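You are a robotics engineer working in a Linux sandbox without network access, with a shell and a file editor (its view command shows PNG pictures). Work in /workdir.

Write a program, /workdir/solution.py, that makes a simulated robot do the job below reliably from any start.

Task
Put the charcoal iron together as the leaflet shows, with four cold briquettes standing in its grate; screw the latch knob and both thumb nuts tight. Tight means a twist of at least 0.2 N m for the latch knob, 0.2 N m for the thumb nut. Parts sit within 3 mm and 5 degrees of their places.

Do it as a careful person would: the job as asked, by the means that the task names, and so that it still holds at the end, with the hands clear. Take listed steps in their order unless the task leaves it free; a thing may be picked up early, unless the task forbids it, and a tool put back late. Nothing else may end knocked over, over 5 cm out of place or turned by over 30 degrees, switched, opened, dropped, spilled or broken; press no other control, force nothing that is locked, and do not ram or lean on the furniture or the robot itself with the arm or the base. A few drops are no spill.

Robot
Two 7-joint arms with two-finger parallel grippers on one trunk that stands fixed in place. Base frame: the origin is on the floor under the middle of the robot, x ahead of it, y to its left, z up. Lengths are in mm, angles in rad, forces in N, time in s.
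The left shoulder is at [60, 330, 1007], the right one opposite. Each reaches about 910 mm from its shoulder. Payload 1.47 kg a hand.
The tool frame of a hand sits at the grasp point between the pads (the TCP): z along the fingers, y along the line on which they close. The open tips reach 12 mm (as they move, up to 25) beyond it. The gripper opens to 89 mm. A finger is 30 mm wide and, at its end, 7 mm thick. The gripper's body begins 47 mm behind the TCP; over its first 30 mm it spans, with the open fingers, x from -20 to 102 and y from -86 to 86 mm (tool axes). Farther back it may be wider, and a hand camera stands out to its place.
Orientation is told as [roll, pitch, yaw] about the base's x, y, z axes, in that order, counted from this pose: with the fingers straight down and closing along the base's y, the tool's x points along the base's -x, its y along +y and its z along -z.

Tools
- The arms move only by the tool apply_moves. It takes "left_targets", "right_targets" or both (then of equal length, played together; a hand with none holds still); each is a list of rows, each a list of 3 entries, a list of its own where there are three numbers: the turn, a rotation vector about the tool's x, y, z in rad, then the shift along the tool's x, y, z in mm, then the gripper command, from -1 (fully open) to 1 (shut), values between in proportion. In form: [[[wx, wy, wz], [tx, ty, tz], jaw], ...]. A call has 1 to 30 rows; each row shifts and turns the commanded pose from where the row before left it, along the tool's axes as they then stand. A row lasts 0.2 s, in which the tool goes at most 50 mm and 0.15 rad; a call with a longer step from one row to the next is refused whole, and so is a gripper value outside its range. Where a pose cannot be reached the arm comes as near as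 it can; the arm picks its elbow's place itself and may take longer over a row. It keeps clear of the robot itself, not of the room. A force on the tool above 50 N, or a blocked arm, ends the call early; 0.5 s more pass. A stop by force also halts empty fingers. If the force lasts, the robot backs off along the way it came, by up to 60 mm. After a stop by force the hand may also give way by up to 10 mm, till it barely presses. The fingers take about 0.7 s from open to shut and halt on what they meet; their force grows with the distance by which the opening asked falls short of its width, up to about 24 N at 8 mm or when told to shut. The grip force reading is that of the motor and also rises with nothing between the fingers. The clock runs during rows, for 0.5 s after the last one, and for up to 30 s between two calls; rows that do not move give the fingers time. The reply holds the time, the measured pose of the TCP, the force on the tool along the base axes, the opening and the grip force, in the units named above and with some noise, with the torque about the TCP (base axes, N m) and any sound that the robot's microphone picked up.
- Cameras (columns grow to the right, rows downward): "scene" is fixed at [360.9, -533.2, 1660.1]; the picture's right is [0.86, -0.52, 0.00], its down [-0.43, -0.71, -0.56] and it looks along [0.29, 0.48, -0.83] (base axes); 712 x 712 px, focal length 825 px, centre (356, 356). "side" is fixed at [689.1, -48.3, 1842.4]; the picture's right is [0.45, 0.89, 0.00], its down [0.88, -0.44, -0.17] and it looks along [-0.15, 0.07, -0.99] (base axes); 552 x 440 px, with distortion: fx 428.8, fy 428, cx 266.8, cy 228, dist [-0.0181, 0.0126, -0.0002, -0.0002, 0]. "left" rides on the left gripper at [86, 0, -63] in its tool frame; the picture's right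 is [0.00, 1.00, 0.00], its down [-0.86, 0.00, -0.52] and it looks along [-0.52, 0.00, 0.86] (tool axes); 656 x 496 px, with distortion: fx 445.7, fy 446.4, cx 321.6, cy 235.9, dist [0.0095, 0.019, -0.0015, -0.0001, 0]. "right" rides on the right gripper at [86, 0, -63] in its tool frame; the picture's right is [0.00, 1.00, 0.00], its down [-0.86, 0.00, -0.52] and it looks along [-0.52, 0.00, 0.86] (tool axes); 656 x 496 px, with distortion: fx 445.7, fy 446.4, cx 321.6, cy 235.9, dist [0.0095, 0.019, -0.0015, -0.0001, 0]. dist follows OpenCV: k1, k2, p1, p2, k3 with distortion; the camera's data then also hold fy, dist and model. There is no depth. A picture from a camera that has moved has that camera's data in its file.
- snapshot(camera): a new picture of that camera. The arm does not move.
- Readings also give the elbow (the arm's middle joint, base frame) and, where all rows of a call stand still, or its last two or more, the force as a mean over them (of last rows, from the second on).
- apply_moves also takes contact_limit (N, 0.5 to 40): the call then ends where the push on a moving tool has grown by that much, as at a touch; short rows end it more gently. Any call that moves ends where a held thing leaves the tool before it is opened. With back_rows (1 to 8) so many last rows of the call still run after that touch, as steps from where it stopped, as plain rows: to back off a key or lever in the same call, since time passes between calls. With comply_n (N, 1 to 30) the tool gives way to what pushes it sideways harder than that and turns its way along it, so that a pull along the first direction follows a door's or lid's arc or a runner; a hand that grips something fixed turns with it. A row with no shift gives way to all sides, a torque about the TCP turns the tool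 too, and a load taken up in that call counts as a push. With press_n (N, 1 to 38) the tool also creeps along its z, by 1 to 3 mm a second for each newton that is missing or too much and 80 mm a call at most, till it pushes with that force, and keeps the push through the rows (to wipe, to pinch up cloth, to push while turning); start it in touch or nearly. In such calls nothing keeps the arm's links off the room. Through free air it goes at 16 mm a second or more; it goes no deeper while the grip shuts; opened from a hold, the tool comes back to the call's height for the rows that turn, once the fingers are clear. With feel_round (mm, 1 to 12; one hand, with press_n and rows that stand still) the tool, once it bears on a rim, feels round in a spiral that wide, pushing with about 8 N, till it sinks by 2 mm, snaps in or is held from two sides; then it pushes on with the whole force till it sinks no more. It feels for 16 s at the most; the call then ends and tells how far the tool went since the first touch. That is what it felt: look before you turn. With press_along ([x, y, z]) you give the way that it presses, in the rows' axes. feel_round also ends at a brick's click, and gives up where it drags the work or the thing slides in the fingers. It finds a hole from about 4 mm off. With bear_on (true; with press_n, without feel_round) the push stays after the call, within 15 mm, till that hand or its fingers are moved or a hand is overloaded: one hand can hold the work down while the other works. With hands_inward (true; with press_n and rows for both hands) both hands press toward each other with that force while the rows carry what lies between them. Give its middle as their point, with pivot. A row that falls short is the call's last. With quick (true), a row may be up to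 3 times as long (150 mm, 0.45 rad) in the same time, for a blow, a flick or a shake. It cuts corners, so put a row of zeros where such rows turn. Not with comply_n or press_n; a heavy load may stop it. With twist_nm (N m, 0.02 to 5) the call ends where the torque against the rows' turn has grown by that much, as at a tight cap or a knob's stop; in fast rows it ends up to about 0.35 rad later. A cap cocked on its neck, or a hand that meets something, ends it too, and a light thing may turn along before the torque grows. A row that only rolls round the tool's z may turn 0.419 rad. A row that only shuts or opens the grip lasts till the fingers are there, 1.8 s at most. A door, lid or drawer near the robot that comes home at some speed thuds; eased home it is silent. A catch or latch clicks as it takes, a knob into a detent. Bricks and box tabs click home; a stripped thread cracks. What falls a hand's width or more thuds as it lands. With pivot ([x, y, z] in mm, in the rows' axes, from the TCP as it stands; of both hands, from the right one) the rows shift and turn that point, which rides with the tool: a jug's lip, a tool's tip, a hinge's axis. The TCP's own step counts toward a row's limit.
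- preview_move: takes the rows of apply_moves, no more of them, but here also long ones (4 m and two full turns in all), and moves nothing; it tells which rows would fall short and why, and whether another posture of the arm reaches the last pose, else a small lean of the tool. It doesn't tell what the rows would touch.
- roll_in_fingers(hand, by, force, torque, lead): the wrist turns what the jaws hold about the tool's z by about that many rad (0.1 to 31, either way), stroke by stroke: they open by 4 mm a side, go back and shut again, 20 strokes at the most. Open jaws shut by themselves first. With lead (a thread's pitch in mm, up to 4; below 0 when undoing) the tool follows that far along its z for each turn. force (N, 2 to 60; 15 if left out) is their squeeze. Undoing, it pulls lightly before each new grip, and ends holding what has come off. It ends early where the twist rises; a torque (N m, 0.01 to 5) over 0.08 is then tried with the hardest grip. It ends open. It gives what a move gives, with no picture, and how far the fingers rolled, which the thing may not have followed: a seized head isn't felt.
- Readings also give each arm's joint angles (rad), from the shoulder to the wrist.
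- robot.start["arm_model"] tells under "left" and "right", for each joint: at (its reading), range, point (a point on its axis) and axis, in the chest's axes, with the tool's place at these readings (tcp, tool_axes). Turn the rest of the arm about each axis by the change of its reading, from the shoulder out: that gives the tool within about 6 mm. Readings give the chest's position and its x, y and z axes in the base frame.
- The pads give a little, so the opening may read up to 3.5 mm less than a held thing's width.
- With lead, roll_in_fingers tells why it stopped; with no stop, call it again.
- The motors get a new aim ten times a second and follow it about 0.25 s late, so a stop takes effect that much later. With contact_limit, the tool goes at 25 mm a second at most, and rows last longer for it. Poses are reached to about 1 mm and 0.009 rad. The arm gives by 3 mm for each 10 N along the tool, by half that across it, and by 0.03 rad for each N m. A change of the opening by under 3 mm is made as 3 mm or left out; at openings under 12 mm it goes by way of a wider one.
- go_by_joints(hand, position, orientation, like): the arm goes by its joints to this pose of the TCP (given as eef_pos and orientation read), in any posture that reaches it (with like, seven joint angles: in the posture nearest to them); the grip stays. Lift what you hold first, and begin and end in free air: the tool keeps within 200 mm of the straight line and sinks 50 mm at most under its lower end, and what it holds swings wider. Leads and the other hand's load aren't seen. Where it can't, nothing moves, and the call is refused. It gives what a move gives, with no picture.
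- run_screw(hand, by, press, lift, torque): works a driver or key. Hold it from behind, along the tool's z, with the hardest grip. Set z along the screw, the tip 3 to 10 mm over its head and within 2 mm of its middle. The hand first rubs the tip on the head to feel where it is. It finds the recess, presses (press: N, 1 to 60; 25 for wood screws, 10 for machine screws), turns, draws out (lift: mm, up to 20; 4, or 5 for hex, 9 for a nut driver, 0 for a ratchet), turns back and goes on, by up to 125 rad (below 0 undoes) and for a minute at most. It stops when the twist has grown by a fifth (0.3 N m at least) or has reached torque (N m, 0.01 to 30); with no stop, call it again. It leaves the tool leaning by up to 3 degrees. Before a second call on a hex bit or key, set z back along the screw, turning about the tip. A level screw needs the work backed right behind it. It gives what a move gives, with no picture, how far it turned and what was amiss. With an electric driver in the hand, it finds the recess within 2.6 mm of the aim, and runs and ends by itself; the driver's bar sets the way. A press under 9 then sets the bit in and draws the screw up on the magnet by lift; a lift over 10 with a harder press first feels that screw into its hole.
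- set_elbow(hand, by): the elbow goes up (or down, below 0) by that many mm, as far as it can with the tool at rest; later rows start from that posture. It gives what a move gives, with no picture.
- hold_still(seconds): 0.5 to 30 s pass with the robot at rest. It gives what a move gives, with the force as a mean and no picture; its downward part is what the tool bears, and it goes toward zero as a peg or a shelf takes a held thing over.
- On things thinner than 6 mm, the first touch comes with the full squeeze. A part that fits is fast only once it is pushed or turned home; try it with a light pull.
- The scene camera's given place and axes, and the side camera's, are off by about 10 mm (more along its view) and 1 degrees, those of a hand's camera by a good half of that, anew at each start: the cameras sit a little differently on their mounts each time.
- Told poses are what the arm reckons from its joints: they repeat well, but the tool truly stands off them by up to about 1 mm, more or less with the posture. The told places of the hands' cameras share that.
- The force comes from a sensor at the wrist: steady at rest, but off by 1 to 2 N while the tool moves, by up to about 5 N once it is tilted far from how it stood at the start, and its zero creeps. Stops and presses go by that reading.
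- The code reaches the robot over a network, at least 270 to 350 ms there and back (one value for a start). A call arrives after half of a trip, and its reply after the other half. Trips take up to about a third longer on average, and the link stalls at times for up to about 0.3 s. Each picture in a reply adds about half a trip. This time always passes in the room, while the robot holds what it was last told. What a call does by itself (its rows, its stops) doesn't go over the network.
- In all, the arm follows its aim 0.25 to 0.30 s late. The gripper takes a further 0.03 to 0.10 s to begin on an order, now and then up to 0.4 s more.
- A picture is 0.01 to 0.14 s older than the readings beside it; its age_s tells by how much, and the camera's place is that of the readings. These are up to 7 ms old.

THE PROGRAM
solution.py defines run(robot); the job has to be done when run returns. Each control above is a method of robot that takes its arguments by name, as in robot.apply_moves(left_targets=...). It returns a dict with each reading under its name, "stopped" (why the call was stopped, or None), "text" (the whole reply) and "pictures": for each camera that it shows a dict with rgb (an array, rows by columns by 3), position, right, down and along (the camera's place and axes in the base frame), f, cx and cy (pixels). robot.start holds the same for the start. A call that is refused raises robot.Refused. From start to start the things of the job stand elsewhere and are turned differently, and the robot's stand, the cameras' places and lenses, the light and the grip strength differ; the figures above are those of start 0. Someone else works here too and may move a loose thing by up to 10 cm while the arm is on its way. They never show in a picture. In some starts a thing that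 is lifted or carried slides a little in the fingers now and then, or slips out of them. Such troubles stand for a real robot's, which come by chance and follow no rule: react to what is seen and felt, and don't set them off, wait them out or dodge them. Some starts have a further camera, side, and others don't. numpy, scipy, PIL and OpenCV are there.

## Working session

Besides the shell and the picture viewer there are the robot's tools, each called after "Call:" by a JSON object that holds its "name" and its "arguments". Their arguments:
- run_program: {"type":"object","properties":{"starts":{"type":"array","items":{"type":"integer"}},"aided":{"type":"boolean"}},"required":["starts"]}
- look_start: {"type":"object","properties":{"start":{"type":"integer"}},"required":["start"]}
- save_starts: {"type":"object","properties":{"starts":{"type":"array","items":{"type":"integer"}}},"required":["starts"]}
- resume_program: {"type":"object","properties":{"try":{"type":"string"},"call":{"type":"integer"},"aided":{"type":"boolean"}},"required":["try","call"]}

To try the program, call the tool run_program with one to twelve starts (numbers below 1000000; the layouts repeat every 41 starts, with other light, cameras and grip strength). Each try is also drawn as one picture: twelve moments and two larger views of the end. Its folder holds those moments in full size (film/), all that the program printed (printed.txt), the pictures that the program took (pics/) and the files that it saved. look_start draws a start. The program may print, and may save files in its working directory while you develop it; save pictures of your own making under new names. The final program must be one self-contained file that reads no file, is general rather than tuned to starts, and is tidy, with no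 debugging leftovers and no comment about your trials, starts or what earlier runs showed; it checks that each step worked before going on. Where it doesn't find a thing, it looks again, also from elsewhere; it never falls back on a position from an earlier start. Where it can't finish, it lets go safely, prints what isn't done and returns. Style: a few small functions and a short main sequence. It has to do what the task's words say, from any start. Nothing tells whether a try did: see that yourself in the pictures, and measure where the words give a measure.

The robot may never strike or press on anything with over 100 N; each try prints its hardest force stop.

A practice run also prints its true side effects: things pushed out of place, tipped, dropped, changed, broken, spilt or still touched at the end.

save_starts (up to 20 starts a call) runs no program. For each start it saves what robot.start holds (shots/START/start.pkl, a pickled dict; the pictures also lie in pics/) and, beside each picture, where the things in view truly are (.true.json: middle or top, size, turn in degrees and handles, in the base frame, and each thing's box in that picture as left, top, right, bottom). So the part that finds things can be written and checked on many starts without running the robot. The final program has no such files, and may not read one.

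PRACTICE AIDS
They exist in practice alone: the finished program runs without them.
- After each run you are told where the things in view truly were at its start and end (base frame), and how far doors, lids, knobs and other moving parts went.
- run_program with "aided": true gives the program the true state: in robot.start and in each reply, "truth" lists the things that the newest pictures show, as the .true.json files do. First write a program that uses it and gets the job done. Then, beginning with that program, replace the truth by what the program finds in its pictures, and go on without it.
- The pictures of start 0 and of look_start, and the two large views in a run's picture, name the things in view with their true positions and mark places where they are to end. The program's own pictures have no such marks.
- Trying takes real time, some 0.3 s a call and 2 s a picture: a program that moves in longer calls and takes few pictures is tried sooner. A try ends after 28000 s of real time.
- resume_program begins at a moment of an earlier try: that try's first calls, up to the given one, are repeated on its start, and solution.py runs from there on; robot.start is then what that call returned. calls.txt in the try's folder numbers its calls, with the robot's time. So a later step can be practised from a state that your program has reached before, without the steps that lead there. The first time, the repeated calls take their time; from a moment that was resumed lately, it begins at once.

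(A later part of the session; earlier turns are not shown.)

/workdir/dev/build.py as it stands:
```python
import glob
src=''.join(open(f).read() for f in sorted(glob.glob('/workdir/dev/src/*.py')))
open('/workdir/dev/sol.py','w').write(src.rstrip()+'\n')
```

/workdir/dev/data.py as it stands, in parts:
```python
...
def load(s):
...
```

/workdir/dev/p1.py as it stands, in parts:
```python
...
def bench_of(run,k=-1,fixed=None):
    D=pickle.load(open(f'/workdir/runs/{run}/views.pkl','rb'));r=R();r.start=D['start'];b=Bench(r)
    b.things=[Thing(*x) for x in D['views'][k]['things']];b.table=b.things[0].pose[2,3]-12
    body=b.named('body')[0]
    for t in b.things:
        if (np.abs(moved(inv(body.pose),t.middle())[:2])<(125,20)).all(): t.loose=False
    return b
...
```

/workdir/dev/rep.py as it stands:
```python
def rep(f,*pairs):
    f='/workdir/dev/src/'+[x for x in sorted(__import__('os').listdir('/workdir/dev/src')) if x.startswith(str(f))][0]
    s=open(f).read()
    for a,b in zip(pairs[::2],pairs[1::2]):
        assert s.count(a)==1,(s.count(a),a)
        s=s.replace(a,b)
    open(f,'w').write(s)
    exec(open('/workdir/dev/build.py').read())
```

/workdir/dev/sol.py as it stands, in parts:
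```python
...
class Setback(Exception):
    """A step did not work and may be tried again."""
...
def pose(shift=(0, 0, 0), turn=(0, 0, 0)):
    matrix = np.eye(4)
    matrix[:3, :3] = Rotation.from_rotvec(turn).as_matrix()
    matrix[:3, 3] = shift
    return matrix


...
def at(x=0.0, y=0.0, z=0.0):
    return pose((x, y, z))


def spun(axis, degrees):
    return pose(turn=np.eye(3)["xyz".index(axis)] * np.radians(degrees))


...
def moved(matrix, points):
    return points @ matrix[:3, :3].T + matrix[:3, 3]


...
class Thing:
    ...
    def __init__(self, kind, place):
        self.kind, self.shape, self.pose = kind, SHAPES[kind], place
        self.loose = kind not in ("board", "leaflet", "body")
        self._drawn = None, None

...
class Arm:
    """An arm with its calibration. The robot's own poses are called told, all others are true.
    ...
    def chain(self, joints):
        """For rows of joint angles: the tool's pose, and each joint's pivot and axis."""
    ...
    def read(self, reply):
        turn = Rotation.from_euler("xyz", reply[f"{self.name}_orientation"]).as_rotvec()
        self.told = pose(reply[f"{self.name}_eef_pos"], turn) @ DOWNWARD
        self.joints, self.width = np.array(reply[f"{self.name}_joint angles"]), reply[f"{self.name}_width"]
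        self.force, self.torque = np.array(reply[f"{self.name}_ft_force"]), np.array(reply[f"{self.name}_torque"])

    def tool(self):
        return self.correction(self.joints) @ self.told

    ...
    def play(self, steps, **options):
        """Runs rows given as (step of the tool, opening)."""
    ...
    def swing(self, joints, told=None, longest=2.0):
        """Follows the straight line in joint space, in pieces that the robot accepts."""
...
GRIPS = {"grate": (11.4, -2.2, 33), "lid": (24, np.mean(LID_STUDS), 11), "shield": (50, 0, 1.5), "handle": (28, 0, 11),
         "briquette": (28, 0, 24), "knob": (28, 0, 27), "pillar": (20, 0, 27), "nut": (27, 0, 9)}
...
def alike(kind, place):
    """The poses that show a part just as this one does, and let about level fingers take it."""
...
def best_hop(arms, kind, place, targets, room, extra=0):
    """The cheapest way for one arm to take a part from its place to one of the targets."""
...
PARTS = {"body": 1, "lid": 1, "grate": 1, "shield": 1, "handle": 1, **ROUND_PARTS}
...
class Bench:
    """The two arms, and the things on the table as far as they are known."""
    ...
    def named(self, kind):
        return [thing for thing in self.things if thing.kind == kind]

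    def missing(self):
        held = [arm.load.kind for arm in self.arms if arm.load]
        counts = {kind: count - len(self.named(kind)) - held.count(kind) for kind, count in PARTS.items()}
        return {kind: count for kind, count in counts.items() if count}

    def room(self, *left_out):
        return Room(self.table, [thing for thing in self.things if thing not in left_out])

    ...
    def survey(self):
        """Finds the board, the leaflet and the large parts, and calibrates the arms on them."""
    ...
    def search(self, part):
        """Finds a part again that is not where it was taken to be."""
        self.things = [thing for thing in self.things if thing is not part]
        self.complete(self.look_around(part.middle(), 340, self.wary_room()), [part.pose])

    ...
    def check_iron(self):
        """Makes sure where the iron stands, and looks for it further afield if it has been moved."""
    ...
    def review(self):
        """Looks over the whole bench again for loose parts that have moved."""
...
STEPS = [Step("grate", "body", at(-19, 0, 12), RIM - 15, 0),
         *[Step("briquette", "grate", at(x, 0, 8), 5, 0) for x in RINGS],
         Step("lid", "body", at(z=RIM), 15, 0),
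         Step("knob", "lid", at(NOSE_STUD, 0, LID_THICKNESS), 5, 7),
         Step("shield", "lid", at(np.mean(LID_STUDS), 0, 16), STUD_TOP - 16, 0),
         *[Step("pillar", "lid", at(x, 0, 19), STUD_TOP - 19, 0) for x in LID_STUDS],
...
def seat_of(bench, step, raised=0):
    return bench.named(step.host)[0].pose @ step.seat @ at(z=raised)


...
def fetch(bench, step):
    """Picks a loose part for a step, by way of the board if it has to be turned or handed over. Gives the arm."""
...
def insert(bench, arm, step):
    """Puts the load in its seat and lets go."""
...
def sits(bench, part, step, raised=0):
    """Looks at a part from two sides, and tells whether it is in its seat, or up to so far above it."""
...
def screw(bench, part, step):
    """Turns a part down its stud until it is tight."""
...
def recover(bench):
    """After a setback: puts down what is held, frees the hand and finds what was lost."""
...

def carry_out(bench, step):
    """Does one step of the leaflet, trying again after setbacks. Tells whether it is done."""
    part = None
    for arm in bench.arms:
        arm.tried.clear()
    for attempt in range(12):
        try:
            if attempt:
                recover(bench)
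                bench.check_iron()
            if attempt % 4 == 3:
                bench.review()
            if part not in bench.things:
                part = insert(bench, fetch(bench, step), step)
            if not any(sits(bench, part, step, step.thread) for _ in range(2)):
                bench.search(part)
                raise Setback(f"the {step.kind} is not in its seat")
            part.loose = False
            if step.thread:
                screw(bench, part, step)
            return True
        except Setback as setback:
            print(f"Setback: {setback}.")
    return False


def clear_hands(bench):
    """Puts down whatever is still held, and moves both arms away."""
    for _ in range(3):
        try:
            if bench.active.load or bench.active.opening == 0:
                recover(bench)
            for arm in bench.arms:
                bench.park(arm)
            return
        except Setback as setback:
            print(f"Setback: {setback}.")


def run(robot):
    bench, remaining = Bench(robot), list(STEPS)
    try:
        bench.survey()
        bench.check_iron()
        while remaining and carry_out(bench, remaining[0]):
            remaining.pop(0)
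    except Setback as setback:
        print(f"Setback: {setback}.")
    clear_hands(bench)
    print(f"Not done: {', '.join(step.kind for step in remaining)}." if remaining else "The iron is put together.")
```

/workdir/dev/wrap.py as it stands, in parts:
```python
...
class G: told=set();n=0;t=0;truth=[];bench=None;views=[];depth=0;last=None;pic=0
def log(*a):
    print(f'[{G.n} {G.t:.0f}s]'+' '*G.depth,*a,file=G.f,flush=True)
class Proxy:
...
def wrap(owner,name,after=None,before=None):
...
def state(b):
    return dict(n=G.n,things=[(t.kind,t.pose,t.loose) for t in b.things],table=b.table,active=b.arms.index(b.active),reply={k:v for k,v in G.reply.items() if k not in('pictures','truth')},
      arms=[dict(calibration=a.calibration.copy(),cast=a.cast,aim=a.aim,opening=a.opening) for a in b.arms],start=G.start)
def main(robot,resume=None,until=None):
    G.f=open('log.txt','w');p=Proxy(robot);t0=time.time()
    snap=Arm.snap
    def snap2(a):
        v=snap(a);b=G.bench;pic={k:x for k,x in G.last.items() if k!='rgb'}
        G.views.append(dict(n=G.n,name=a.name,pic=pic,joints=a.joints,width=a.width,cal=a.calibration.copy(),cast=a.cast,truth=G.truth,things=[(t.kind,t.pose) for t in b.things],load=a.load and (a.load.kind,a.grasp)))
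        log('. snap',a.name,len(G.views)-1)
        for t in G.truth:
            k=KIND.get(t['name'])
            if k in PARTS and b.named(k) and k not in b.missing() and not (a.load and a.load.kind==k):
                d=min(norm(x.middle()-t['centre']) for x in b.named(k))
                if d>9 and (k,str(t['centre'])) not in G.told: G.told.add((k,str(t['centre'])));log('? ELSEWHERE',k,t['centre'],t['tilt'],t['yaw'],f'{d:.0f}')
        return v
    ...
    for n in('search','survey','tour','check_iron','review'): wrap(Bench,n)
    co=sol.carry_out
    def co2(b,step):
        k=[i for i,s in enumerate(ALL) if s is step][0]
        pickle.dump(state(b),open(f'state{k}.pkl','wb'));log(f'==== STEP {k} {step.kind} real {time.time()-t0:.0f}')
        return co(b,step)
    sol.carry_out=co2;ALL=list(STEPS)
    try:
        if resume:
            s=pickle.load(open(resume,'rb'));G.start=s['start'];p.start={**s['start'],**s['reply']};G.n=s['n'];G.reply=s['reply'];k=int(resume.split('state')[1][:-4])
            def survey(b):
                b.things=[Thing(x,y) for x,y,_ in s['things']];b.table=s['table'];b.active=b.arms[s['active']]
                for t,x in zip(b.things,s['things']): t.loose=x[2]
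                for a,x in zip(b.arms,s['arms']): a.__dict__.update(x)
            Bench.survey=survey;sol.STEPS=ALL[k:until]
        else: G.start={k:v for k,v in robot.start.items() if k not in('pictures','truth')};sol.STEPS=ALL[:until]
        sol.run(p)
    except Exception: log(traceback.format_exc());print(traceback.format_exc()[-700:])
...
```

View /workdir/runs/028_start10/film.png

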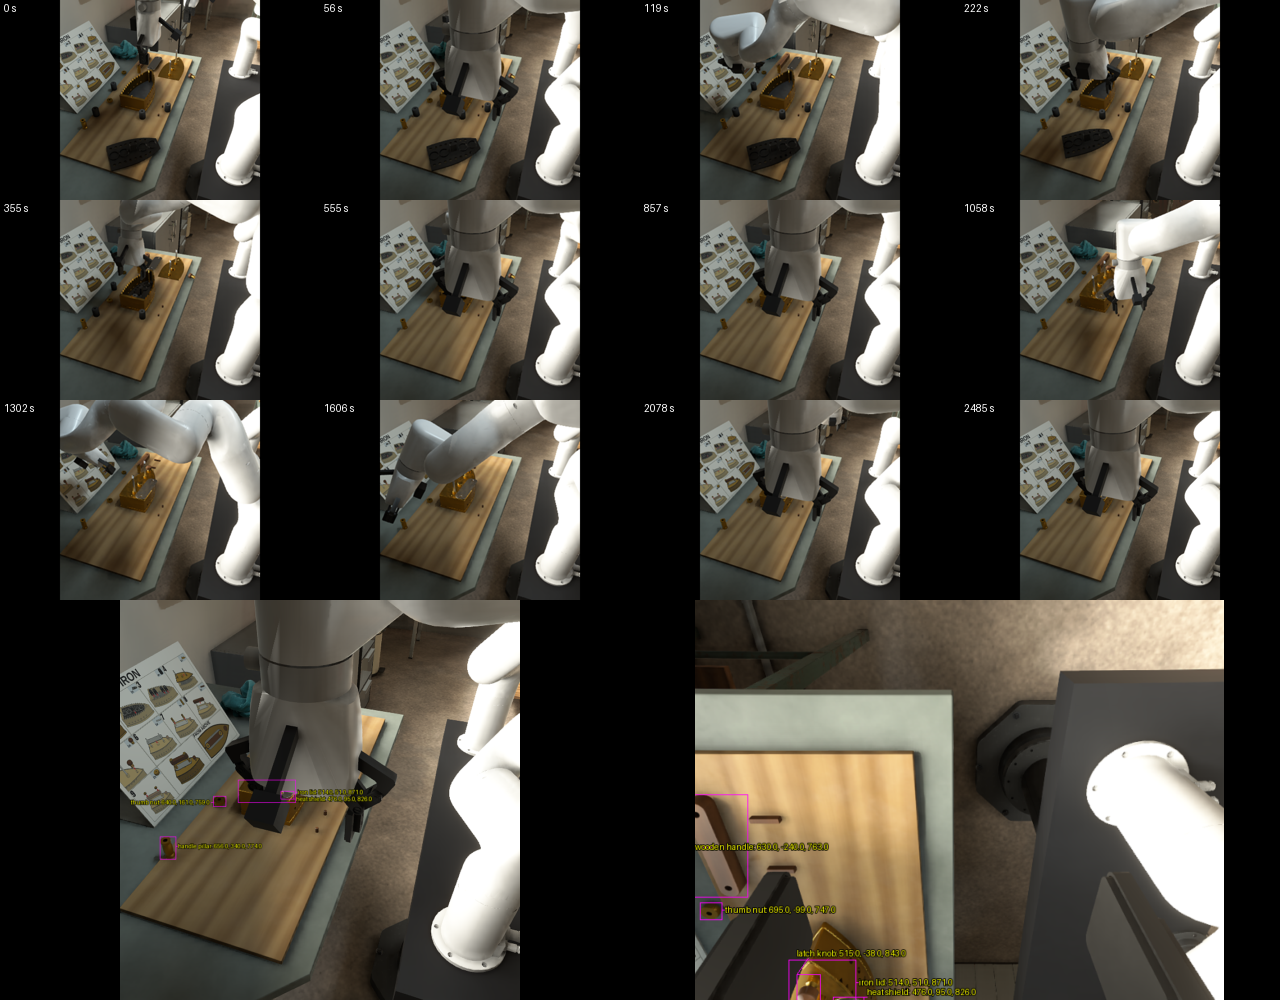

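```bash
cd /workdir; ls runs/028_start10/pics | grep png | tail -8; python3 - <<'E'
import cv2,glob,numpy as np
f=sorted(glob.glob('/workdir/runs/028_start10/pics/*.png'),key=lambda x:int(x.split('/')[-1].split('_')[0]))[-2:]
cv2.imwrite('/workdir/view/a.png',np.hstack([cv2.imread(x) for x in f]))
E
```

```text
973_left.png
979_left.png
982_left.png
985_left.png
989_left.png
992_left.png
995_left.png
998_left.png
```

View /workdir/view/a.png

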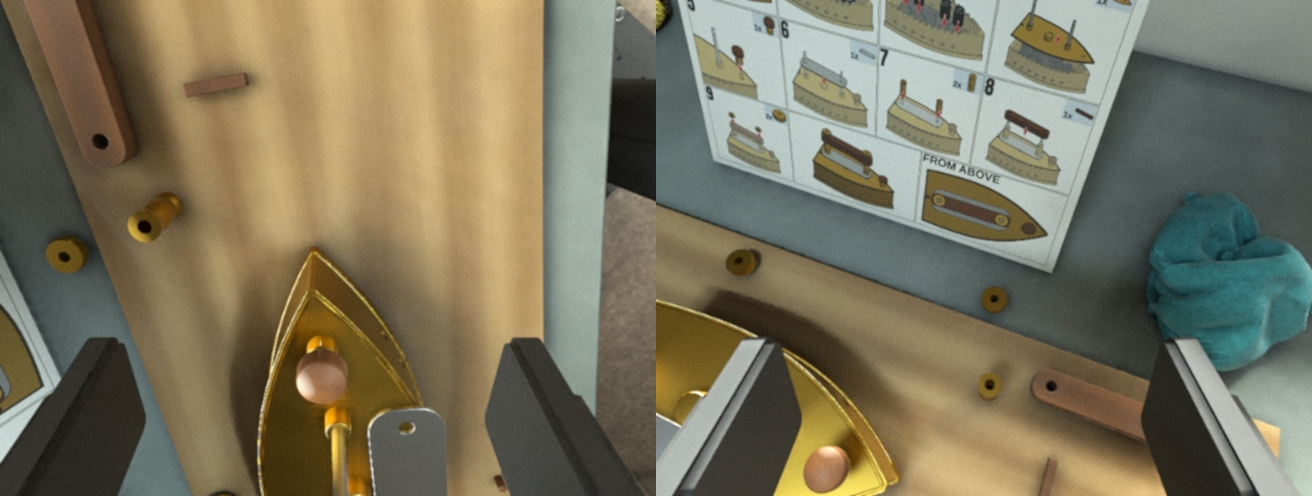

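```bash
cd /workdir; python3 - <<'E'
import cv2,glob,numpy as np,json
ims=[]
for s in (22,24):
    f=sorted(glob.glob(f'/workdir/runs/028_start{s}/pics/*.png'),key=lambda x:int(x.split('/')[-1].split('_')[0]))
    t={int(l.split()[0]):float(l.split()[1]) for l in open(f'/workdir/runs/028_start{s}/calls.txt')}
    n=[(int(x.split('/')[-1].split('_')[0]),x) for x in f]
    sel=[x for k,x in n if 330<t.get(k,0)<540]
    print(s,len(sel))
    sel=sel[-24:]
    th=[cv2.resize(cv2.imread(x),(246,186)) for x in sel]
    for a,x in zip(th,sel): cv2.putText(a,x.split('/')[-1][:-4],(2,14),0,0.45,(0,255,255),1)
    while len(th)%6: th.append(th[0]*0)
    ims+= [np.hstack(th[i:i+6]) for i in range(0,len(th),6)]
cv2.imwrite('/workdir/view/a.png',np.vstack(ims))
E
```

```text
22 15
24 18
```

View /workdir/view/a.png

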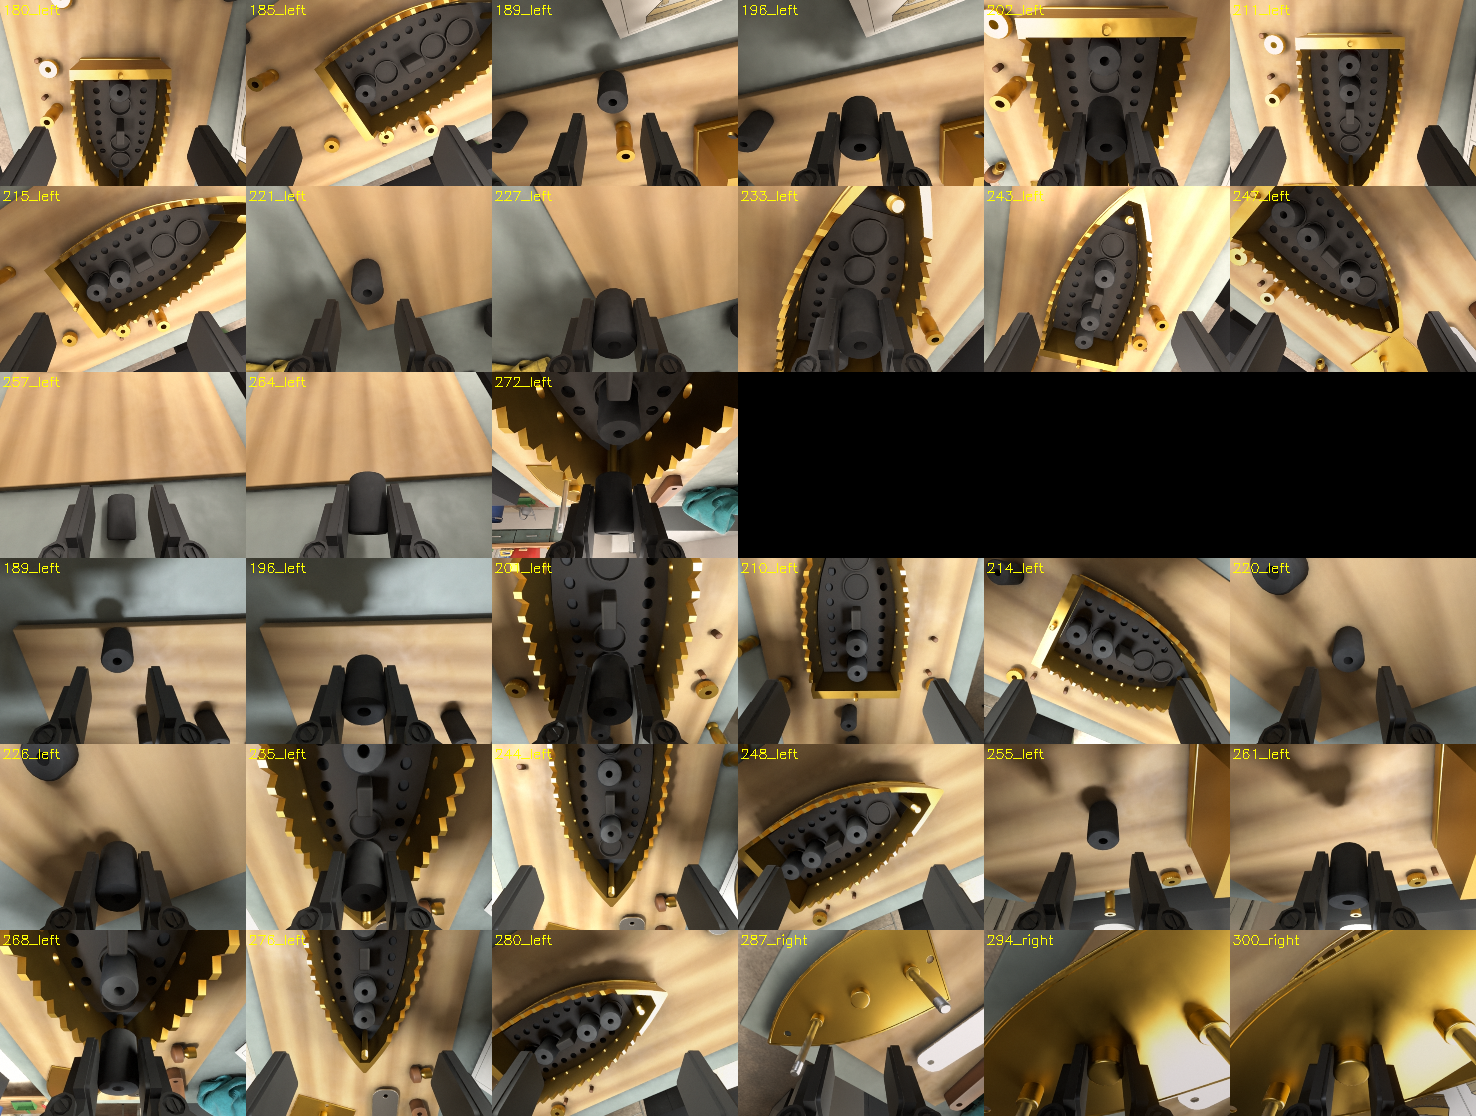

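```bash
cd /workdir/dev; cat > p3.py <<'E'
from p1 import *
import sol
b=bench_of('027_start10');step=STEPS[7]
b.things=[t for t in b.things if t.kind not in('pillar','handle','nut')]
part,=b.named('shield');part.loose=True
print(part.pose.round(1),b.named('lid')[0].pose.round(1))
for dx,dy,yaw in((476,95,87),(470,80,90),(470,100,70),(474,120,95),(476,60,90)):
    part.pose=at(dx,dy,b.named('lid')[0].pose[2,3]+3.3)@spun('z',yaw);t=time.time()
    h=best_hop(b.arms,'shield',part.pose,alike('shield',seat_of(b,step)),b.room(part));print(dx,dy,yaw,h.cost,h.arm and h.grasp[:3,3].round(1),round(time.time()-t,1))
E
python3 p3.py; python3 - <<'E'
import sys; sys.path.insert(0,'/workdir/dev')
from rep import rep
rep(6,"itertools.product((0, 7, -7, 14, -14, 30, -30, 45, -45), (10,","itertools.product(sorted(range(-56, 57, 7), key=abs), (10,")
E
python3 p3.py | tail -5
```

```text
[[  0.   -1.    0.  515. ]
 [  1.    0.   -0.   81.7]
 [  0.    0.    1.  837.7]
 [  0.    0.    0.    1. ]] [[ -0.    1.    0.  514.2]
 [ -1.   -0.   -0.   50.8]
 [ -0.   -0.    1.  821.7]
 [  0.    0.    0.    1. ]]
476 95 87 43.80349230217048 [45.   0.  23.6] 1.1
470 80 90 15.971092918128509 [30.  -0.  23.6] 0.3
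470 100 70 16.054325413475198 [30.   0.  23.6] 0.3
474 120 95 22.353112119492796 [-0.   0.  23.6] 0.3
476 60 90 23.005132854885378 [ 7.   0.  23.6] 0.3
476 95 87 17.504603247323256 [-21.    0.   23.6] 1.2
470 80 90 18.771059250816897 [28.   0.  23.6] 0.4
470 100 70 18.861722267681472 [28.   0.  23.6] 0.4
474 120 95 22.351172492959066 [-0.   0.  23.6] 0.4
476 60 90 23.005132854885378 [ 7.   0.  23.6] 0.4
```

```bash
cd /workdir/dev; grep -n "loose" src/*.py; python3 - <<'E'
import sys; sys.path.insert(0,'/workdir/dev')
from rep import rep
s=open('src/8_steps.py').read()
a=s.index('def carry_out(');b=s.index('def clear_hands(')
rep(8,s[a:b],'''def confirm(bench, part, step):
    """Makes sure that a part is in its seat; if it isn't, finds out where it is."""
    if not any(sits(bench, part, step, step.thread) for _ in range(2)):
        bench.search(part)
        raise Setback(f"the {step.kind} is not in its seat")
    part.loose, part.step = False, step


def steps_left(bench):
    return [step for step in STEPS if not any(part.step is step and part.done for part in bench.things)]


def carry_out(bench, step, setbacks):
    """Does what is left of one step of the leaflet."""
    if setbacks:
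        recover(bench)
        bench.check_iron()
    if setbacks % 4 == 3:
        bench.review()
    if step.kind == "lid" or step.kind == "briquette" and setbacks:
        for briquette in [part for part in bench.named("briquette") if part.done]:
            confirm(bench, briquette, briquette.step)
    begun = [part for part in bench.things if part.step is step]
    part = begun[0] if begun else insert(bench, fetch(bench, step), step)
    confirm(bench, part, step)
    if step.thread:
        screw(bench, part, step)
    part.done = True


def assemble(bench):
    """Works through the leaflet, trying each step again after setbacks."""
    setbacks = 0
    for _ in range(5 * len(STEPS)):
        if not steps_left(bench) or setbacks == 12:
            return
        try:
            carry_out(bench, steps_left(bench)[0], setbacks)
            setbacks = 0
            for arm in bench.arms:
                arm.tried.clear()
        except Setback as setback:
            print(f"Setback: {setback}.")
            setbacks += 1


''',s[s.index('def run(robot)'):],'''def run(robot):
    bench = Bench(robot)
    try:
        bench.survey()
        bench.check_iron()
        assemble(bench)
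    except Setback as setback:
        print(f"Setback: {setback}.")
    clear_hands(bench)
    left = ", ".join(step.kind for step in steps_left(bench))
    print(f"Not done: {left}." if left else "The iron is put together.")
''')
rep(2,'''        self.loose = kind not in ("board", "leaflet", "body")
''','''        self.loose, self.step, self.done = kind not in ("board", "leaflet", "body"), None, False
''')
E
python3 - <<'E'
s=open('/workdir/dev/wrap.py').read()
s=s.replace('''    def co2(b,step):
        k=[i for i,s in enumerate(ALL) if s is step][0]
        pickle.dump(state(b),open(f'state{k}.pkl','wb'));log(f'==== STEP {k} {step.kind} real {time.time()-t0:.0f}')
        return co(b,step)
''','''    def co2(b,step,n):
        k=G.k=[i for i,s in enumerate(ALL) if s is step][0]
        if not n: pickle.dump(state(b),open(f'state{k}.pkl','wb'))
        log(f'==== STEP {k} {step.kind} try {n} real {time.time()-t0:.0f}')
        return co(b,step,n)
''')
s=s.replace("def main(robot,resume=None,until=None):","def main(robot,resume=None,until=None,extra=None):")
s=s.replace("    try:\n        if resume:","    if extra: extra(p)\n    try:\n        if resume:")
s=s.replace("if d>9 and","if d>6 and")
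open('/workdir/dev/wrap.py','w').write(s)
E
cat > drop.py <<'E'
"dev: lets parts fall on their way, to practise the recoveries"
import os,sys
sys.path.insert(0,'/workdir/dev')
import wrap,sol
from wrap import *
def inject(kinds=None,times=1,screwing=False):
    def extra(p):
        rng=np.random.default_rng(int(os.getcwd().split('start')[1])*100+int(os.path.basename(os.getcwd())[:3]));done={}
        travel=Arm.travel;swing=Arm.swing;S=dict(on=False)
        def travel2(a,target,joints,room):
            S['on']=bool(a.load) and done.get(G.k,0)<times and (kinds is None or a.load.kind in kinds);S['f']=rng.uniform(0.1,1.0);S['end']=target[:3,3];S['far']=norm((target-a.told)[:2,3])
            try: travel(a,target,joints,room)
            finally: S['on']=False
        def swing2(a,joints,told=None,longest=2.0):
            if S['on']:
                way=np.linspace(a.joints,joints,30);P=a.chain(way)[0][:,:3,3];left=norm((P-S['end'])[:,:2],axis=1)
                hit=np.flatnonzero(left<=max((1-S['f'])*S['far'],6))
                if len(hit):
                    S['on']=False;k=hit[0];done[G.k]=done.get(G.k,0)+1;k0=max(k-3,0)
                    if k0: swing(a,way[k0])
                    d=P[min(k+3,29)]-P[k0];d=a.told[:3,:3].T@d/4;d*=min(1,45/max(norm(d),1e-6));w=GRIPS[a.load.kind][0]
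                    log('DROP',a.load.kind,'from',moved(a.tool()@inv(a.grasp),a.load.shape.middle),'step',norm(d).round())
                    a.play([(at(*d),0),(at(*d),w+8),(at(*d),w+8),(at(*d),0),(np.eye(4),0),(np.eye(4),0)])
            return swing(a,joints,told,longest)
        Arm.travel=travel2;Arm.swing=swing2
        if not screwing: sol.screw=lambda *a:None
        co=sol.carry_out;N={}
        def co3(b,step,n):
            try: return co(b,step,n)
            except Setback as e:
                key=id(step);N[key]=N.get(key,0)+('no way to bring' in str(e) or 'not found' in str(e))
                if N[key]>=2 or n>=6:
                    log('GIVE UP',step.kind,e);print('GIVE UP',step.kind)
                    if 'not found' in str(e):
                        for k,c in b.missing().items():
                            sol.PARTS[k]-=c
                    sol.STEPS[:]=[s for s in sol.STEPS if s is not step] if step.kind in('briquette','knob','nut') else []
                raise
        sol.carry_out=co3
    return extra
E
cat > ../solution.py <<'E'
import sys
sys.path.insert(0, '/workdir/dev')
import wrap, drop
def run(robot):
    wrap.main(robot, extra=drop.inject())
E
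python3 -c "import drop"; sed -n '/^def recover/,/^def confirm/p' sol.py
```

```text
src/2_models.py:115:        self.loose = kind not in ("board", "leaflet", "body")
src/7_bench.py:137:        return [thing for thing in self.things if thing.kind in PARTS and not thing.loose]
src/7_bench.py:140:        """The loose parts of a kind; those that lie in or on the iron come before all others."""
src/7_bench.py:142:        loose = [part for part in self.named(kind) if part.loose]
src/7_bench.py:143:        return [part for part in loose if (np.abs(moved(inv(body.pose), part.middle())[:2]) < (125, 55)).all()] or loose
src/7_bench.py:177:        """Looks over the whole bench again for loose parts that have moved."""
src/7_bench.py:179:        for part in [thing for thing in self.things if thing.loose]:
src/8_steps.py:135:    """Picks a loose part for a step, by way of the board if it has to be turned or handed over. Gives the arm."""
src/8_steps.py:294:            part.loose = False
def recover(bench):
    """After a setback: puts down what is held, frees the hand and finds what was lost."""
    arm = bench.active
    part = arm.load
    if part and arm.width < GRIPS[part.kind][0] - 6:
        arm.load, part.pose = None, at(*(arm.tool() - arm.taken)[:2, 3]) @ arm.taken @ inv(arm.grasp)
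        arm.withdraw(bench.room())
        return bench.search(part)
    if not part and arm.opening == 0:
        arm.grip(arm.width + PLAY)
    arm.withdraw(bench.room())
    if part:
        unload(bench, arm)


def confirm(bench, part, step):
```

```bash
cd /workdir/dev; python3 - <<'E'
import sys; sys.path.insert(0,'/workdir/dev')
from rep import rep
rep(8,'''        bench.survey()
        bench.check_iron()
        assemble(bench)
    except Setback as setback:
        print(f"Setback: {setback}.")
''','''        bench.survey()
    except Setback as setback:
        print(f"Setback: {setback}.")
    if bench.named("body"):
        assemble(bench)
''','''        recover(bench)
        bench.check_iron()
    if setbacks % 4''','''        recover(bench)
    if setbacks or step is STEPS[0]:
        bench.check_iron()
    if setbacks % 4''')
E
python3 -c "import drop"; cp sol.py sol_029.py
```

```text
(no output)
```

Call:
{"name": "run_program", "arguments": {"starts": [41,43,46,48,53,56,59,61,69,70], "aided": true}}

```text
start 41: the simulator could not run this start; take another

start 43: the simulator could not run this start; take another

start 46: the program ran to its end; ended at 1190 s after 688 calls; force stops 0; side effects: none; picture: runs/029_start46/film.png
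truly, at the start (base frame, mm): fire grate middle [613.0, 433.0, 769.0], turned -178.0 degrees; charcoal briquette middle [581.0, 321.0, 772.0], turned 25.0 degrees; charcoal briquette middle [367.0, 167.0, 760.0], turned -168.0 degrees; charcoal briquette middle [666.0, 168.0, 772.0], turned 148.0 degrees; charcoal briquette middle [481.0, 126.0, 772.0], turned 10.0 degrees; iron lid middle [485.0, -345.0, 801.0], turned -90.0 degrees; heat shield middle [605.0, -340.0, 762.0], turned -90.0 degrees; handle pillar middle [585.0, 252.0, 774.0], turned 49.0 degrees; handle pillar middle [438.0, 134.0, 774.0], turned -105.0 degrees; wooden handle middle [698.0, -315.0, 763.0], turned 94.0 degrees; latch knob middle [378.0, -51.0, 754.0], turned 160.0 degrees; thumb nut middle [459.0, -11.0, 759.0], turned -153.0 degrees; thumb nut middle [672.0, -105.0, 759.0], turned 159.0 degrees; charcoal iron middle [565.0, -48.0, 794.0], turned -90.0 degrees; iron parts board middle [560.0, -50.0, 752.0], turned -90.0 degrees
truly, at the end (base frame, mm): fire grate middle [594.0, 175.0, 793.0], turned -121.0 degrees; charcoal briquette middle [581.0, 321.0, 772.0], turned 25.0 degrees; charcoal briquette middle [367.0, 167.0, 760.0], turned -168.0 degrees; charcoal briquette middle [666.0, 168.0, 772.0], turned 148.0 degrees; charcoal briquette middle [481.0, 126.0, 772.0], turned 10.0 degrees; iron lid middle [485.0, -345.0, 801.0], turned -90.0 degrees; heat shield middle [605.0, -340.0, 762.0], turned -90.0 degrees; handle pillar middle [578.0, 256.0, 774.0], turned 43.0 degrees; handle pillar middle [438.0, 134.0, 774.0], turned -105.0 degrees; wooden handle middle [698.0, -315.0, 763.0], turned 94.0 degrees; latch knob middle [378.0, -51.0, 754.0], turned 160.0 degrees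; thumb nut middle [459.0, -11.0, 759.0], turned -153.0 degrees; thumb nut middle [672.0, -105.0, 759.0], turned 159.0 degrees
Setback: the grate slipped out.
Setback: not found: grate.
GIVE UP grate
Setback: not found: grate.
The iron is put together.
calls 688 robot 1190s real 2300s

start 48: the program ran to its end; ended at 2585 s after 1344 calls; force stops 0; side effects: none; picture: runs/029_start48/film.png
truly, at the start (base frame, mm): fire grate middle [362.0, 345.0, 775.0], turned -36.0 degrees; charcoal briquette middle [558.0, 394.0, 772.0], turned -136.0 degrees; charcoal briquette middle [588.0, 39.0, 772.0], turned 9.0 degrees; charcoal briquette middle [592.0, 222.0, 772.0], turned -113.0 degrees; charcoal briquette middle [651.0, -67.0, 760.0], turned 97.0 degrees; iron lid middle [385.0, -295.0, 801.0], turned -90.0 degrees; heat shield middle [505.0, -290.0, 762.0], turned -90.0 degrees; handle pillar middle [498.0, 204.0, 774.0], turned -109.0 degrees; handle pillar middle [584.0, -96.0, 774.0], turned -115.0 degrees; wooden handle middle [588.0, -329.0, 763.0], turned 85.0 degrees; latch knob middle [559.0, -11.0, 766.0], turned 3.0 degrees; thumb nut middle [293.0, 90.0, 753.0], turned 98.0 degrees; thumb nut middle [310.0, 178.0, 759.0], turned -123.0 degrees; charcoal iron middle [465.0, 1.0, 794.0], turned -90.0 degrees; iron parts board middle [460.0, 0.0, 752.0], turned -90.0 degrees; iron leaflet middle [766.0, 20.0, 873.0], turned -92.0 degrees
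truly, at the end (base frame, mm): fire grate middle [465.0, 19.0, 787.0], turned -90.0 degrees; charcoal briquette middle [465.0, -13.0, 792.0], turned -131.0 degrees; charcoal briquette middle [466.0, 94.0, 792.0], turned -91.0 degrees; charcoal briquette middle [465.0, 58.0, 792.0], turned -78.0 degrees; charcoal briquette middle [466.0, -50.0, 792.0], turned -166.0 degrees; iron lid middle [466.0, 1.0, 871.0], turned -90.0 degrees; heat shield middle [467.0, -237.0, 759.0], turned -80.0 degrees; handle pillar middle [498.0, 204.0, 774.0], turned -109.0 degrees; handle pillar middle [584.0, -96.0, 774.0], turned -115.0 degrees; wooden handle middle [588.0, -329.0, 763.0], turned 85.0 degrees; latch knob middle [478.0, -71.0, 838.0], turned -116.0 degrees; thumb nut middle [270.0, 92.0, 754.0], turned 73.0 degrees; thumb nut middle [310.0, 178.0, 759.0], turned -123.0 degrees
Setback: the grate slipped out.
Setback: the briquette slipped out.
Setback: the briquette slipped out.
Setback: the briquette slipped out.
Setback: the briquette slipped out.
Setback: the lid slipped out.
Setback: the knob slipped out.
Setback: not found: knob.
GIVE UP knob
Setback: not found: knob.
Setback: the shield slipped out.
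Setback: there is no way to bring the shield to its seat.
GIVE UP shield
Setback: there is no way to bring the shield to its seat.
The iron is put together.
calls 1344 robot 2585s real 3677s

start 53: the program ran to its end; ended at 1201 s after 664 calls; force stops 0; side effects: none; picture: runs/029_start53/film.png
truly, at the start (base frame, mm): fire grate middle [404.0, 150.0, 775.0], turned -83.0 degrees; charcoal briquette middle [625.0, 220.0, 772.0], turned -21.0 degrees; charcoal briquette middle [633.0, 22.0, 772.0], turned 0.0 degrees; charcoal briquette middle [583.0, 346.0, 760.0], turned -94.0 degrees; charcoal briquette middle [669.0, -73.0, 772.0], turned 54.0 degrees; iron lid middle [435.0, -395.0, 801.0], turned -90.0 degrees; heat shield middle [555.0, -390.0, 762.0], turned -90.0 degrees; handle pillar middle [359.0, -177.0, 774.0], turned -18.0 degrees; handle pillar middle [515.0, 212.0, 774.0], turned -85.0 degrees; wooden handle middle [619.0, -361.0, 763.0], turned 83.0 degrees; latch knob middle [418.0, -152.0, 766.0], turned 116.0 degrees; thumb nut middle [340.0, -54.0, 750.0], turned 84.0 degrees; thumb nut middle [406.0, -86.0, 759.0], turned -73.0 degrees; charcoal iron middle [515.0, -98.0, 794.0], turned -90.0 degrees; iron parts board middle [510.0, -100.0, 752.0], turned -90.0 degrees
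truly, at the end (base frame, mm): fire grate middle [474.0, 99.0, 815.0], turned -77.0 degrees; charcoal briquette middle [625.0, 220.0, 772.0], turned -21.0 degrees; charcoal briquette middle [633.0, 22.0, 772.0], turned 0.0 degrees; charcoal briquette middle [583.0, 346.0, 760.0], turned -94.0 degrees; charcoal briquette middle [669.0, -73.0, 772.0], turned 54.0 degrees; iron lid middle [435.0, -395.0, 801.0], turned -90.0 degrees; heat shield middle [555.0, -390.0, 762.0], turned -90.0 degrees; handle pillar middle [359.0, -177.0, 774.0], turned -18.0 degrees; handle pillar middle [515.0, 212.0, 774.0], turned -85.0 degrees; wooden handle middle [619.0, -361.0, 763.0], turned 83.0 degrees; latch knob middle [421.0, -151.0, 766.0], turned 29.0 degrees; thumb nut middle [340.0, -54.0, 750.0], turned 84.0 degrees; thumb nut middle [406.0, -86.0, 759.0], turned -73.0 degrees
Setback: the grate slipped out.
Setback: not found: grate.
GIVE UP grate
Setback: not found: grate.
The iron is put together.
calls 664 robot 1201s real 2306s

start 56: the program ran to its end; ended at 3106 s after 1674 calls; force stops 0; side effects: none; picture: runs/029_start56/film.png
truly, at the start (base frame, mm): fire grate middle [476.0, 318.0, 775.0], turned -112.0 degrees; charcoal briquette middle [652.0, 478.0, 772.0], turned -77.0 degrees; charcoal briquette middle [693.0, 249.0, 772.0], turned 54.0 degrees; charcoal briquette middle [715.0, 171.0, 772.0], turned 102.0 degrees; charcoal briquette middle [625.0, 297.0, 772.0], turned -85.0 degrees; iron lid middle [485.0, -245.0, 801.0], turned -90.0 degrees; heat shield middle [605.0, -240.0, 762.0], turned -90.0 degrees; handle pillar middle [656.0, 179.0, 774.0], turned -166.0 degrees; handle pillar middle [369.0, 69.0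, 762.0], turned -36.0 degrees; wooden handle middle [701.0, 34.0, 763.0], turned -116.0 degrees; latch knob middle [649.0, -113.0, 766.0], turned 98.0 degrees; thumb nut middle [737.0, -80.0, 747.0], turned 33.0 degrees; thumb nut middle [366.0, -85.0, 747.0], turned 143.0 degrees; charcoal iron middle [565.0, 52.0, 794.0], turned -90.0 degrees; iron parts board middle [560.0, 50.0, 752.0], turned -90.0 degrees
truly, at the end (base frame, mm): fire grate middle [564.0, 68.0, 787.0], turned -90.0 degrees; charcoal briquette middle [565.0, 143.0, 792.0], turned -65.0 degrees; charcoal briquette middle [565.0, 107.0, 792.0], turned -96.0 degrees; charcoal briquette middle [522.0, 112.0, 785.0], turned -180.0 degrees; charcoal briquette middle [565.0, -1.0, 792.0], turned -33.0 degrees; iron lid middle [564.0, 51.0, 871.0], turned -90.0 degrees; heat shield middle [648.0, 35.0, 753.0], turned 77.0 degrees; handle pillar middle [656.0, 179.0, 774.0], turned -166.0 degrees; handle pillar middle [369.0, 69.0, 762.0], turned -36.0 degrees; wooden handle middle [706.0, 31.0, 763.0], turned -118.0 degrees; latch knob middle [565.0, -38.0, 851.0], turned -171.0 degrees; thumb nut middle [737.0, -80.0, 747.0], turned 33.0 degrees; thumb nut middle [366.0, -85.0, 747.0], turned 143.0 degrees
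Setback: the grate slipped out.
Setback: the briquette slipped out.
Setback: not found: briquette.
Setback: the briquette slipped out.
Setback: not found: briquette.
GIVE UP briquette
Setback: not found: briquette.
Setback: the briquette slipped out.
Setback: the lid slipped out.
Setback: the knob slipped out.
Setback: the shield slipped out.
Setback: there is no way to bring the shield to its seat.
GIVE UP shield
Setback: there is no way to bring the shield to its seat.
The iron is put together.
calls 1674 robot 3105s real 4157s

start 59: the program ran to its end; ended at 1217 s after 665 calls; force stops 0; side effects: none; picture: runs/029_start59/film.png
truly, at the start (base frame, mm): fire grate middle [467.0, 249.0, 775.0], turned -36.0 degrees; charcoal briquette middle [702.0, 194.0, 754.0], turned 96.0 degrees; charcoal briquette middle [588.0, 427.0, 760.0], turned -70.0 degrees; charcoal briquette middle [485.0, 398.0, 760.0], turned -2.0 degrees; charcoal briquette middle [616.0, 178.0, 772.0], turned -179.0 degrees; iron lid middle [428.0, -381.0, 801.0], turned 98.0 degrees; heat shield middle [555.0, -340.0, 762.0], turned -90.0 degrees; handle pillar middle [646.0, 252.0, 774.0], turned 129.0 degrees; handle pillar middle [519.0, 115.0, 774.0], turned 8.0 degrees; wooden handle middle [630.0, -340.0, 763.0], turned -90.0 degrees; latch knob middle [658.0, -220.0, 766.0], turned 131.0 degrees; thumb nut middle [547.0, -220.0, 759.0], turned -108.0 degrees; thumb nut middle [340.0, 111.0, 750.0], turned -66.0 degrees; charcoal iron middle [515.0, -48.0, 794.0], turned -90.0 degrees; iron parts board middle [510.0, -50.0, 752.0], turned -90.0 degrees
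truly, at the end (base frame, mm): fire grate middle [518.0, 15.0, 829.0], turned -85.0 degrees; charcoal briquette middle [702.0, 194.0, 754.0], turned 96.0 degrees; charcoal briquette middle [588.0, 427.0, 760.0], turned -70.0 degrees; charcoal briquette middle [485.0, 398.0, 760.0], turned -2.0 degrees; charcoal briquette middle [616.0, 178.0, 772.0], turned -179.0 degrees; iron lid middle [428.0, -381.0, 801.0], turned 98.0 degrees; heat shield middle [555.0, -340.0, 762.0], turned -90.0 degrees; handle pillar middle [646.0, 252.0, 774.0], turned 129.0 degrees; handle pillar middle [519.0, 115.0, 774.0], turned 8.0 degrees; wooden handle middle [630.0, -340.0, 763.0], turned -90.0 degrees; latch knob middle [661.0, -218.0, 766.0], turned 38.0 degrees; thumb nut middle [547.0, -220.0, 759.0], turned -108.0 degrees; thumb nut middle [340.0, 111.0, 750.0], turned -66.0 degrees
Setback: the grate slipped out.
Setback: not found: grate.
GIVE UP grate
Setback: not found: grate.
The iron is put together.
calls 665 robot 1217s real 2296s

start 61: the program ran to its end; ended at 2527 s after 1333 calls; force stops 0; side effects: none; picture: runs/029_start61/film.png
truly, at the start (base frame, mm): fire grate middle [484.0, 248.0, 775.0], turned 87.0 degrees; charcoal briquette middle [641.0, 118.0, 772.0], turned 164.0 degrees; charcoal briquette middle [395.0, 117.0, 772.0], turned -28.0 degrees; charcoal briquette middle [617.0, 176.0, 772.0], turned 30.0 degrees; charcoal briquette middle [636.0, 253.0, 772.0], turned -44.0 degrees; iron lid middle [435.0, -395.0, 801.0], turned -90.0 degrees; heat shield middle [555.0, -390.0, 762.0], turned -90.0 degrees; handle pillar middle [320.0, -82.0, 762.0], turned 153.0 degrees; handle pillar middle [323.0, 62.0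, 762.0], turned 160.0 degrees; wooden handle middle [655.0, -309.0, 763.0], turned -90.0 degrees; latch knob middle [559.0, -273.0, 766.0], turned 88.0 degrees; thumb nut middle [611.0, 11.0, 759.0], turned -158.0 degrees; thumb nut middle [335.0, -382.0, 747.0], turned 111.0 degrees; charcoal iron middle [515.0, -98.0, 794.0], turned -90.0 degrees; iron parts board middle [510.0, -100.0, 752.0], turned -90.0 degrees
truly, at the end (base frame, mm): fire grate middle [514.0, -79.0, 787.0], turned -90.0 degrees; charcoal briquette middle [657.0, 123.0, 772.0], turned 163.0 degrees; charcoal briquette middle [487.0, -19.0, 788.0], turned 59.0 degrees; charcoal briquette middle [531.0, 46.0, 772.0], turned 85.0 degrees; charcoal briquette middle [174.0, -18.0, 60.0], turned -149.0 degrees; iron lid middle [441.0, -343.0, 801.0], turned -89.0 degrees; heat shield middle [555.0, -390.0, 762.0], turned -90.0 degrees; handle pillar middle [320.0, -82.0, 762.0], turned 153.0 degrees; handle pillar middle [323.0, 62.0, 762.0], turned 161.0 degrees; wooden handle middle [655.0, -309.0, 763.0], turned -90.0 degrees; latch knob middle [563.0, -273.0, 766.0], turned -1.0 degrees; thumb nut middle [611.0, 11.0, 759.0], turned -158.0 degrees; thumb nut middle [335.0, -382.0, 747.0], turned 111.0 degrees
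Setback: the grate slipped out.
Setback: the briquette slipped out.
Setback: not found: briquette.
GIVE UP briquette
Setback: not found: briquette.
Setback: the briquette slipped out.
Setback: the briquette does not go into its seat.
Setback: the briquette does not go into its seat.
GIVE UP briquette
Setback: the briquette does not go into its seat.
GIVE UP briquette
Setback: the briquette slipped out.
GIVE UP briquette
Setback: not found: briquette.
GIVE UP lid
Setback: the lid slipped out.
The iron is put together.
calls 1333 robot 2527s real 3690s

start 69: the program ran to its end; ended at 3153 s after 1655 calls; force stops 0; side effects: none; picture: runs/029_start69/film.png
truly, at the start (base frame, mm): fire grate middle [526.0, 380.0, 775.0], turned 28.0 degrees; charcoal briquette middle [718.0, 103.0, 772.0], turned 36.0 degrees; charcoal briquette middle [710.0, 172.0, 772.0], turned 66.0 degrees; charcoal briquette middle [701.0, 452.0, 760.0], turned -13.0 degrees; charcoal briquette middle [629.0, 250.0, 772.0], turned 116.0 degrees; iron lid middle [535.0, -295.0, 801.0], turned -90.0 degrees; heat shield middle [655.0, -290.0, 762.0], turned -90.0 degrees; handle pillar middle [674.0, 300.0, 774.0], turned -8.0 degrees; handle pillar middle [788.0, 125.0, 762.0], turned 66.0 degrees; wooden handle middle [721.0, -321.0, 763.0], turned 96.0 degrees; latch knob middle [756.0, -155.0, 766.0], turned -121.0 degrees; thumb nut middle [418.0, 163.0, 747.0], turned 15.0 degrees; thumb nut middle [439.0, -38.0, 750.0], turned 105.0 degrees; charcoal iron middle [615.0, 2.0, 794.0], turned -90.0 degrees; iron parts board middle [610.0, 0.0, 752.0], turned -90.0 degrees
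truly, at the end (base frame, mm): fire grate middle [617.0, 20.0, 787.0], turned -90.0 degrees; charcoal briquette middle [616.0, -13.0, 792.0], turned -26.0 degrees; charcoal briquette middle [618.0, -49.0, 792.0], turned 37.0 degrees; charcoal briquette middle [616.0, 59.0, 792.0], turned 6.0 degrees; charcoal briquette middle [653.0, 92.0, 786.0], turned -8.0 degrees; iron lid middle [615.0, 3.0, 871.0], turned -90.0 degrees; heat shield middle [650.0, -62.0, 835.0], turned -3.0 degrees; handle pillar middle [674.0, 300.0, 774.0], turned -8.0 degrees; handle pillar middle [788.0, 125.0, 762.0], turned 66.0 degrees; wooden handle middle [721.0, -321.0, 763.0], turned 96.0 degrees; latch knob middle [615.0, -88.0, 851.0], turned 148.0 degrees; thumb nut middle [418.0, 163.0, 747.0], turned 15.0 degrees; thumb nut middle [436.0, -34.0, 747.0], turned 110.0 degrees
Setback: the grate slipped out.
Setback: the briquette slipped out.
Setback: not found: briquette.
GIVE UP briquette
Setback: not found: briquette.
Setback: the briquette slipped out.
Setback: the briquette slipped out.
Setback: the briquette slipped out.
Setback: the lid slipped out.
Setback: the knob slipped out.
Setback: the shield slipped out.
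Setback: the shield is not where it was.
Setback: there is no way to bring the shield to its seat.
GIVE UP shield
Setback: there is no way to bring the shield to its seat.
The iron is put together.
calls 1655 robot 3153s real 4239s

start 70: the program ran to its end; ended at 1200 s after 671 calls; force stops 0; side effects: none; picture: runs/029_start70/film.png
truly, at the start (base frame, mm): fire grate middle [509.0, 229.0, 775.0], turned -95.0 degrees; charcoal briquette middle [735.0, 120.0, 772.0], turned 144.0 degrees; charcoal briquette middle [659.0, 76.0, 772.0], turned -44.0 degrees; charcoal briquette middle [763.0, 2.0, 772.0], turned -88.0 degrees; charcoal briquette middle [609.0, 189.0, 772.0], turned -90.0 degrees; iron lid middle [535.0, -395.0, 801.0], turned -90.0 degrees; heat shield middle [655.0, -390.0, 762.0], turned -90.0 degrees; handle pillar middle [425.0, -45.0, 750.0], turned -77.0 degrees; handle pillar middle [793.0, -174.0, 750.0], turned -90.0 degrees; wooden handle middle [730.0, -390.0, 763.0], turned -90.0 degrees; latch knob middle [415.0, -280.0, 754.0], turned -140.0 degrees; thumb nut middle [760.0, -128.0, 759.0], turned -97.0 degrees; thumb nut middle [566.0, 98.0, 759.0], turned -92.0 degrees; charcoal iron middle [615.0, -98.0, 794.0], turned -90.0 degrees; iron parts board middle [610.0, -100.0, 752.0], turned -90.0 degrees
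truly, at the end (base frame, mm): fire grate middle [569.0, 100.0, 812.0], turned -88.0 degrees; charcoal briquette middle [735.0, 120.0, 772.0], turned 144.0 degrees; charcoal briquette middle [659.0, 76.0, 772.0], turned -44.0 degrees; charcoal briquette middle [763.0, 2.0, 772.0], turned -88.0 degrees; charcoal briquette middle [609.0, 193.0, 772.0], turned -90.0 degrees; iron lid middle [535.0, -395.0, 801.0], turned -90.0 degrees; heat shield middle [655.0, -390.0, 762.0], turned -90.0 degrees; handle pillar middle [425.0, -45.0, 750.0], turned -77.0 degrees; handle pillar middle [793.0, -174.0, 750.0], turned -90.0 degrees; wooden handle middle [730.0, -390.0, 763.0], turned -90.0 degrees; latch knob middle [415.0, -280.0, 754.0], turned -140.0 degrees; thumb nut middle [760.0, -128.0, 759.0], turned -97.0 degrees; thumb nut middle [557.0, 93.0, 759.0], turned -133.0 degrees
Setback: the grate slipped out.
Setback: not found: grate.
GIVE UP grate
Setback: not found: grate.
The iron is put together.
calls 671 robot 1200s real 2263s
```

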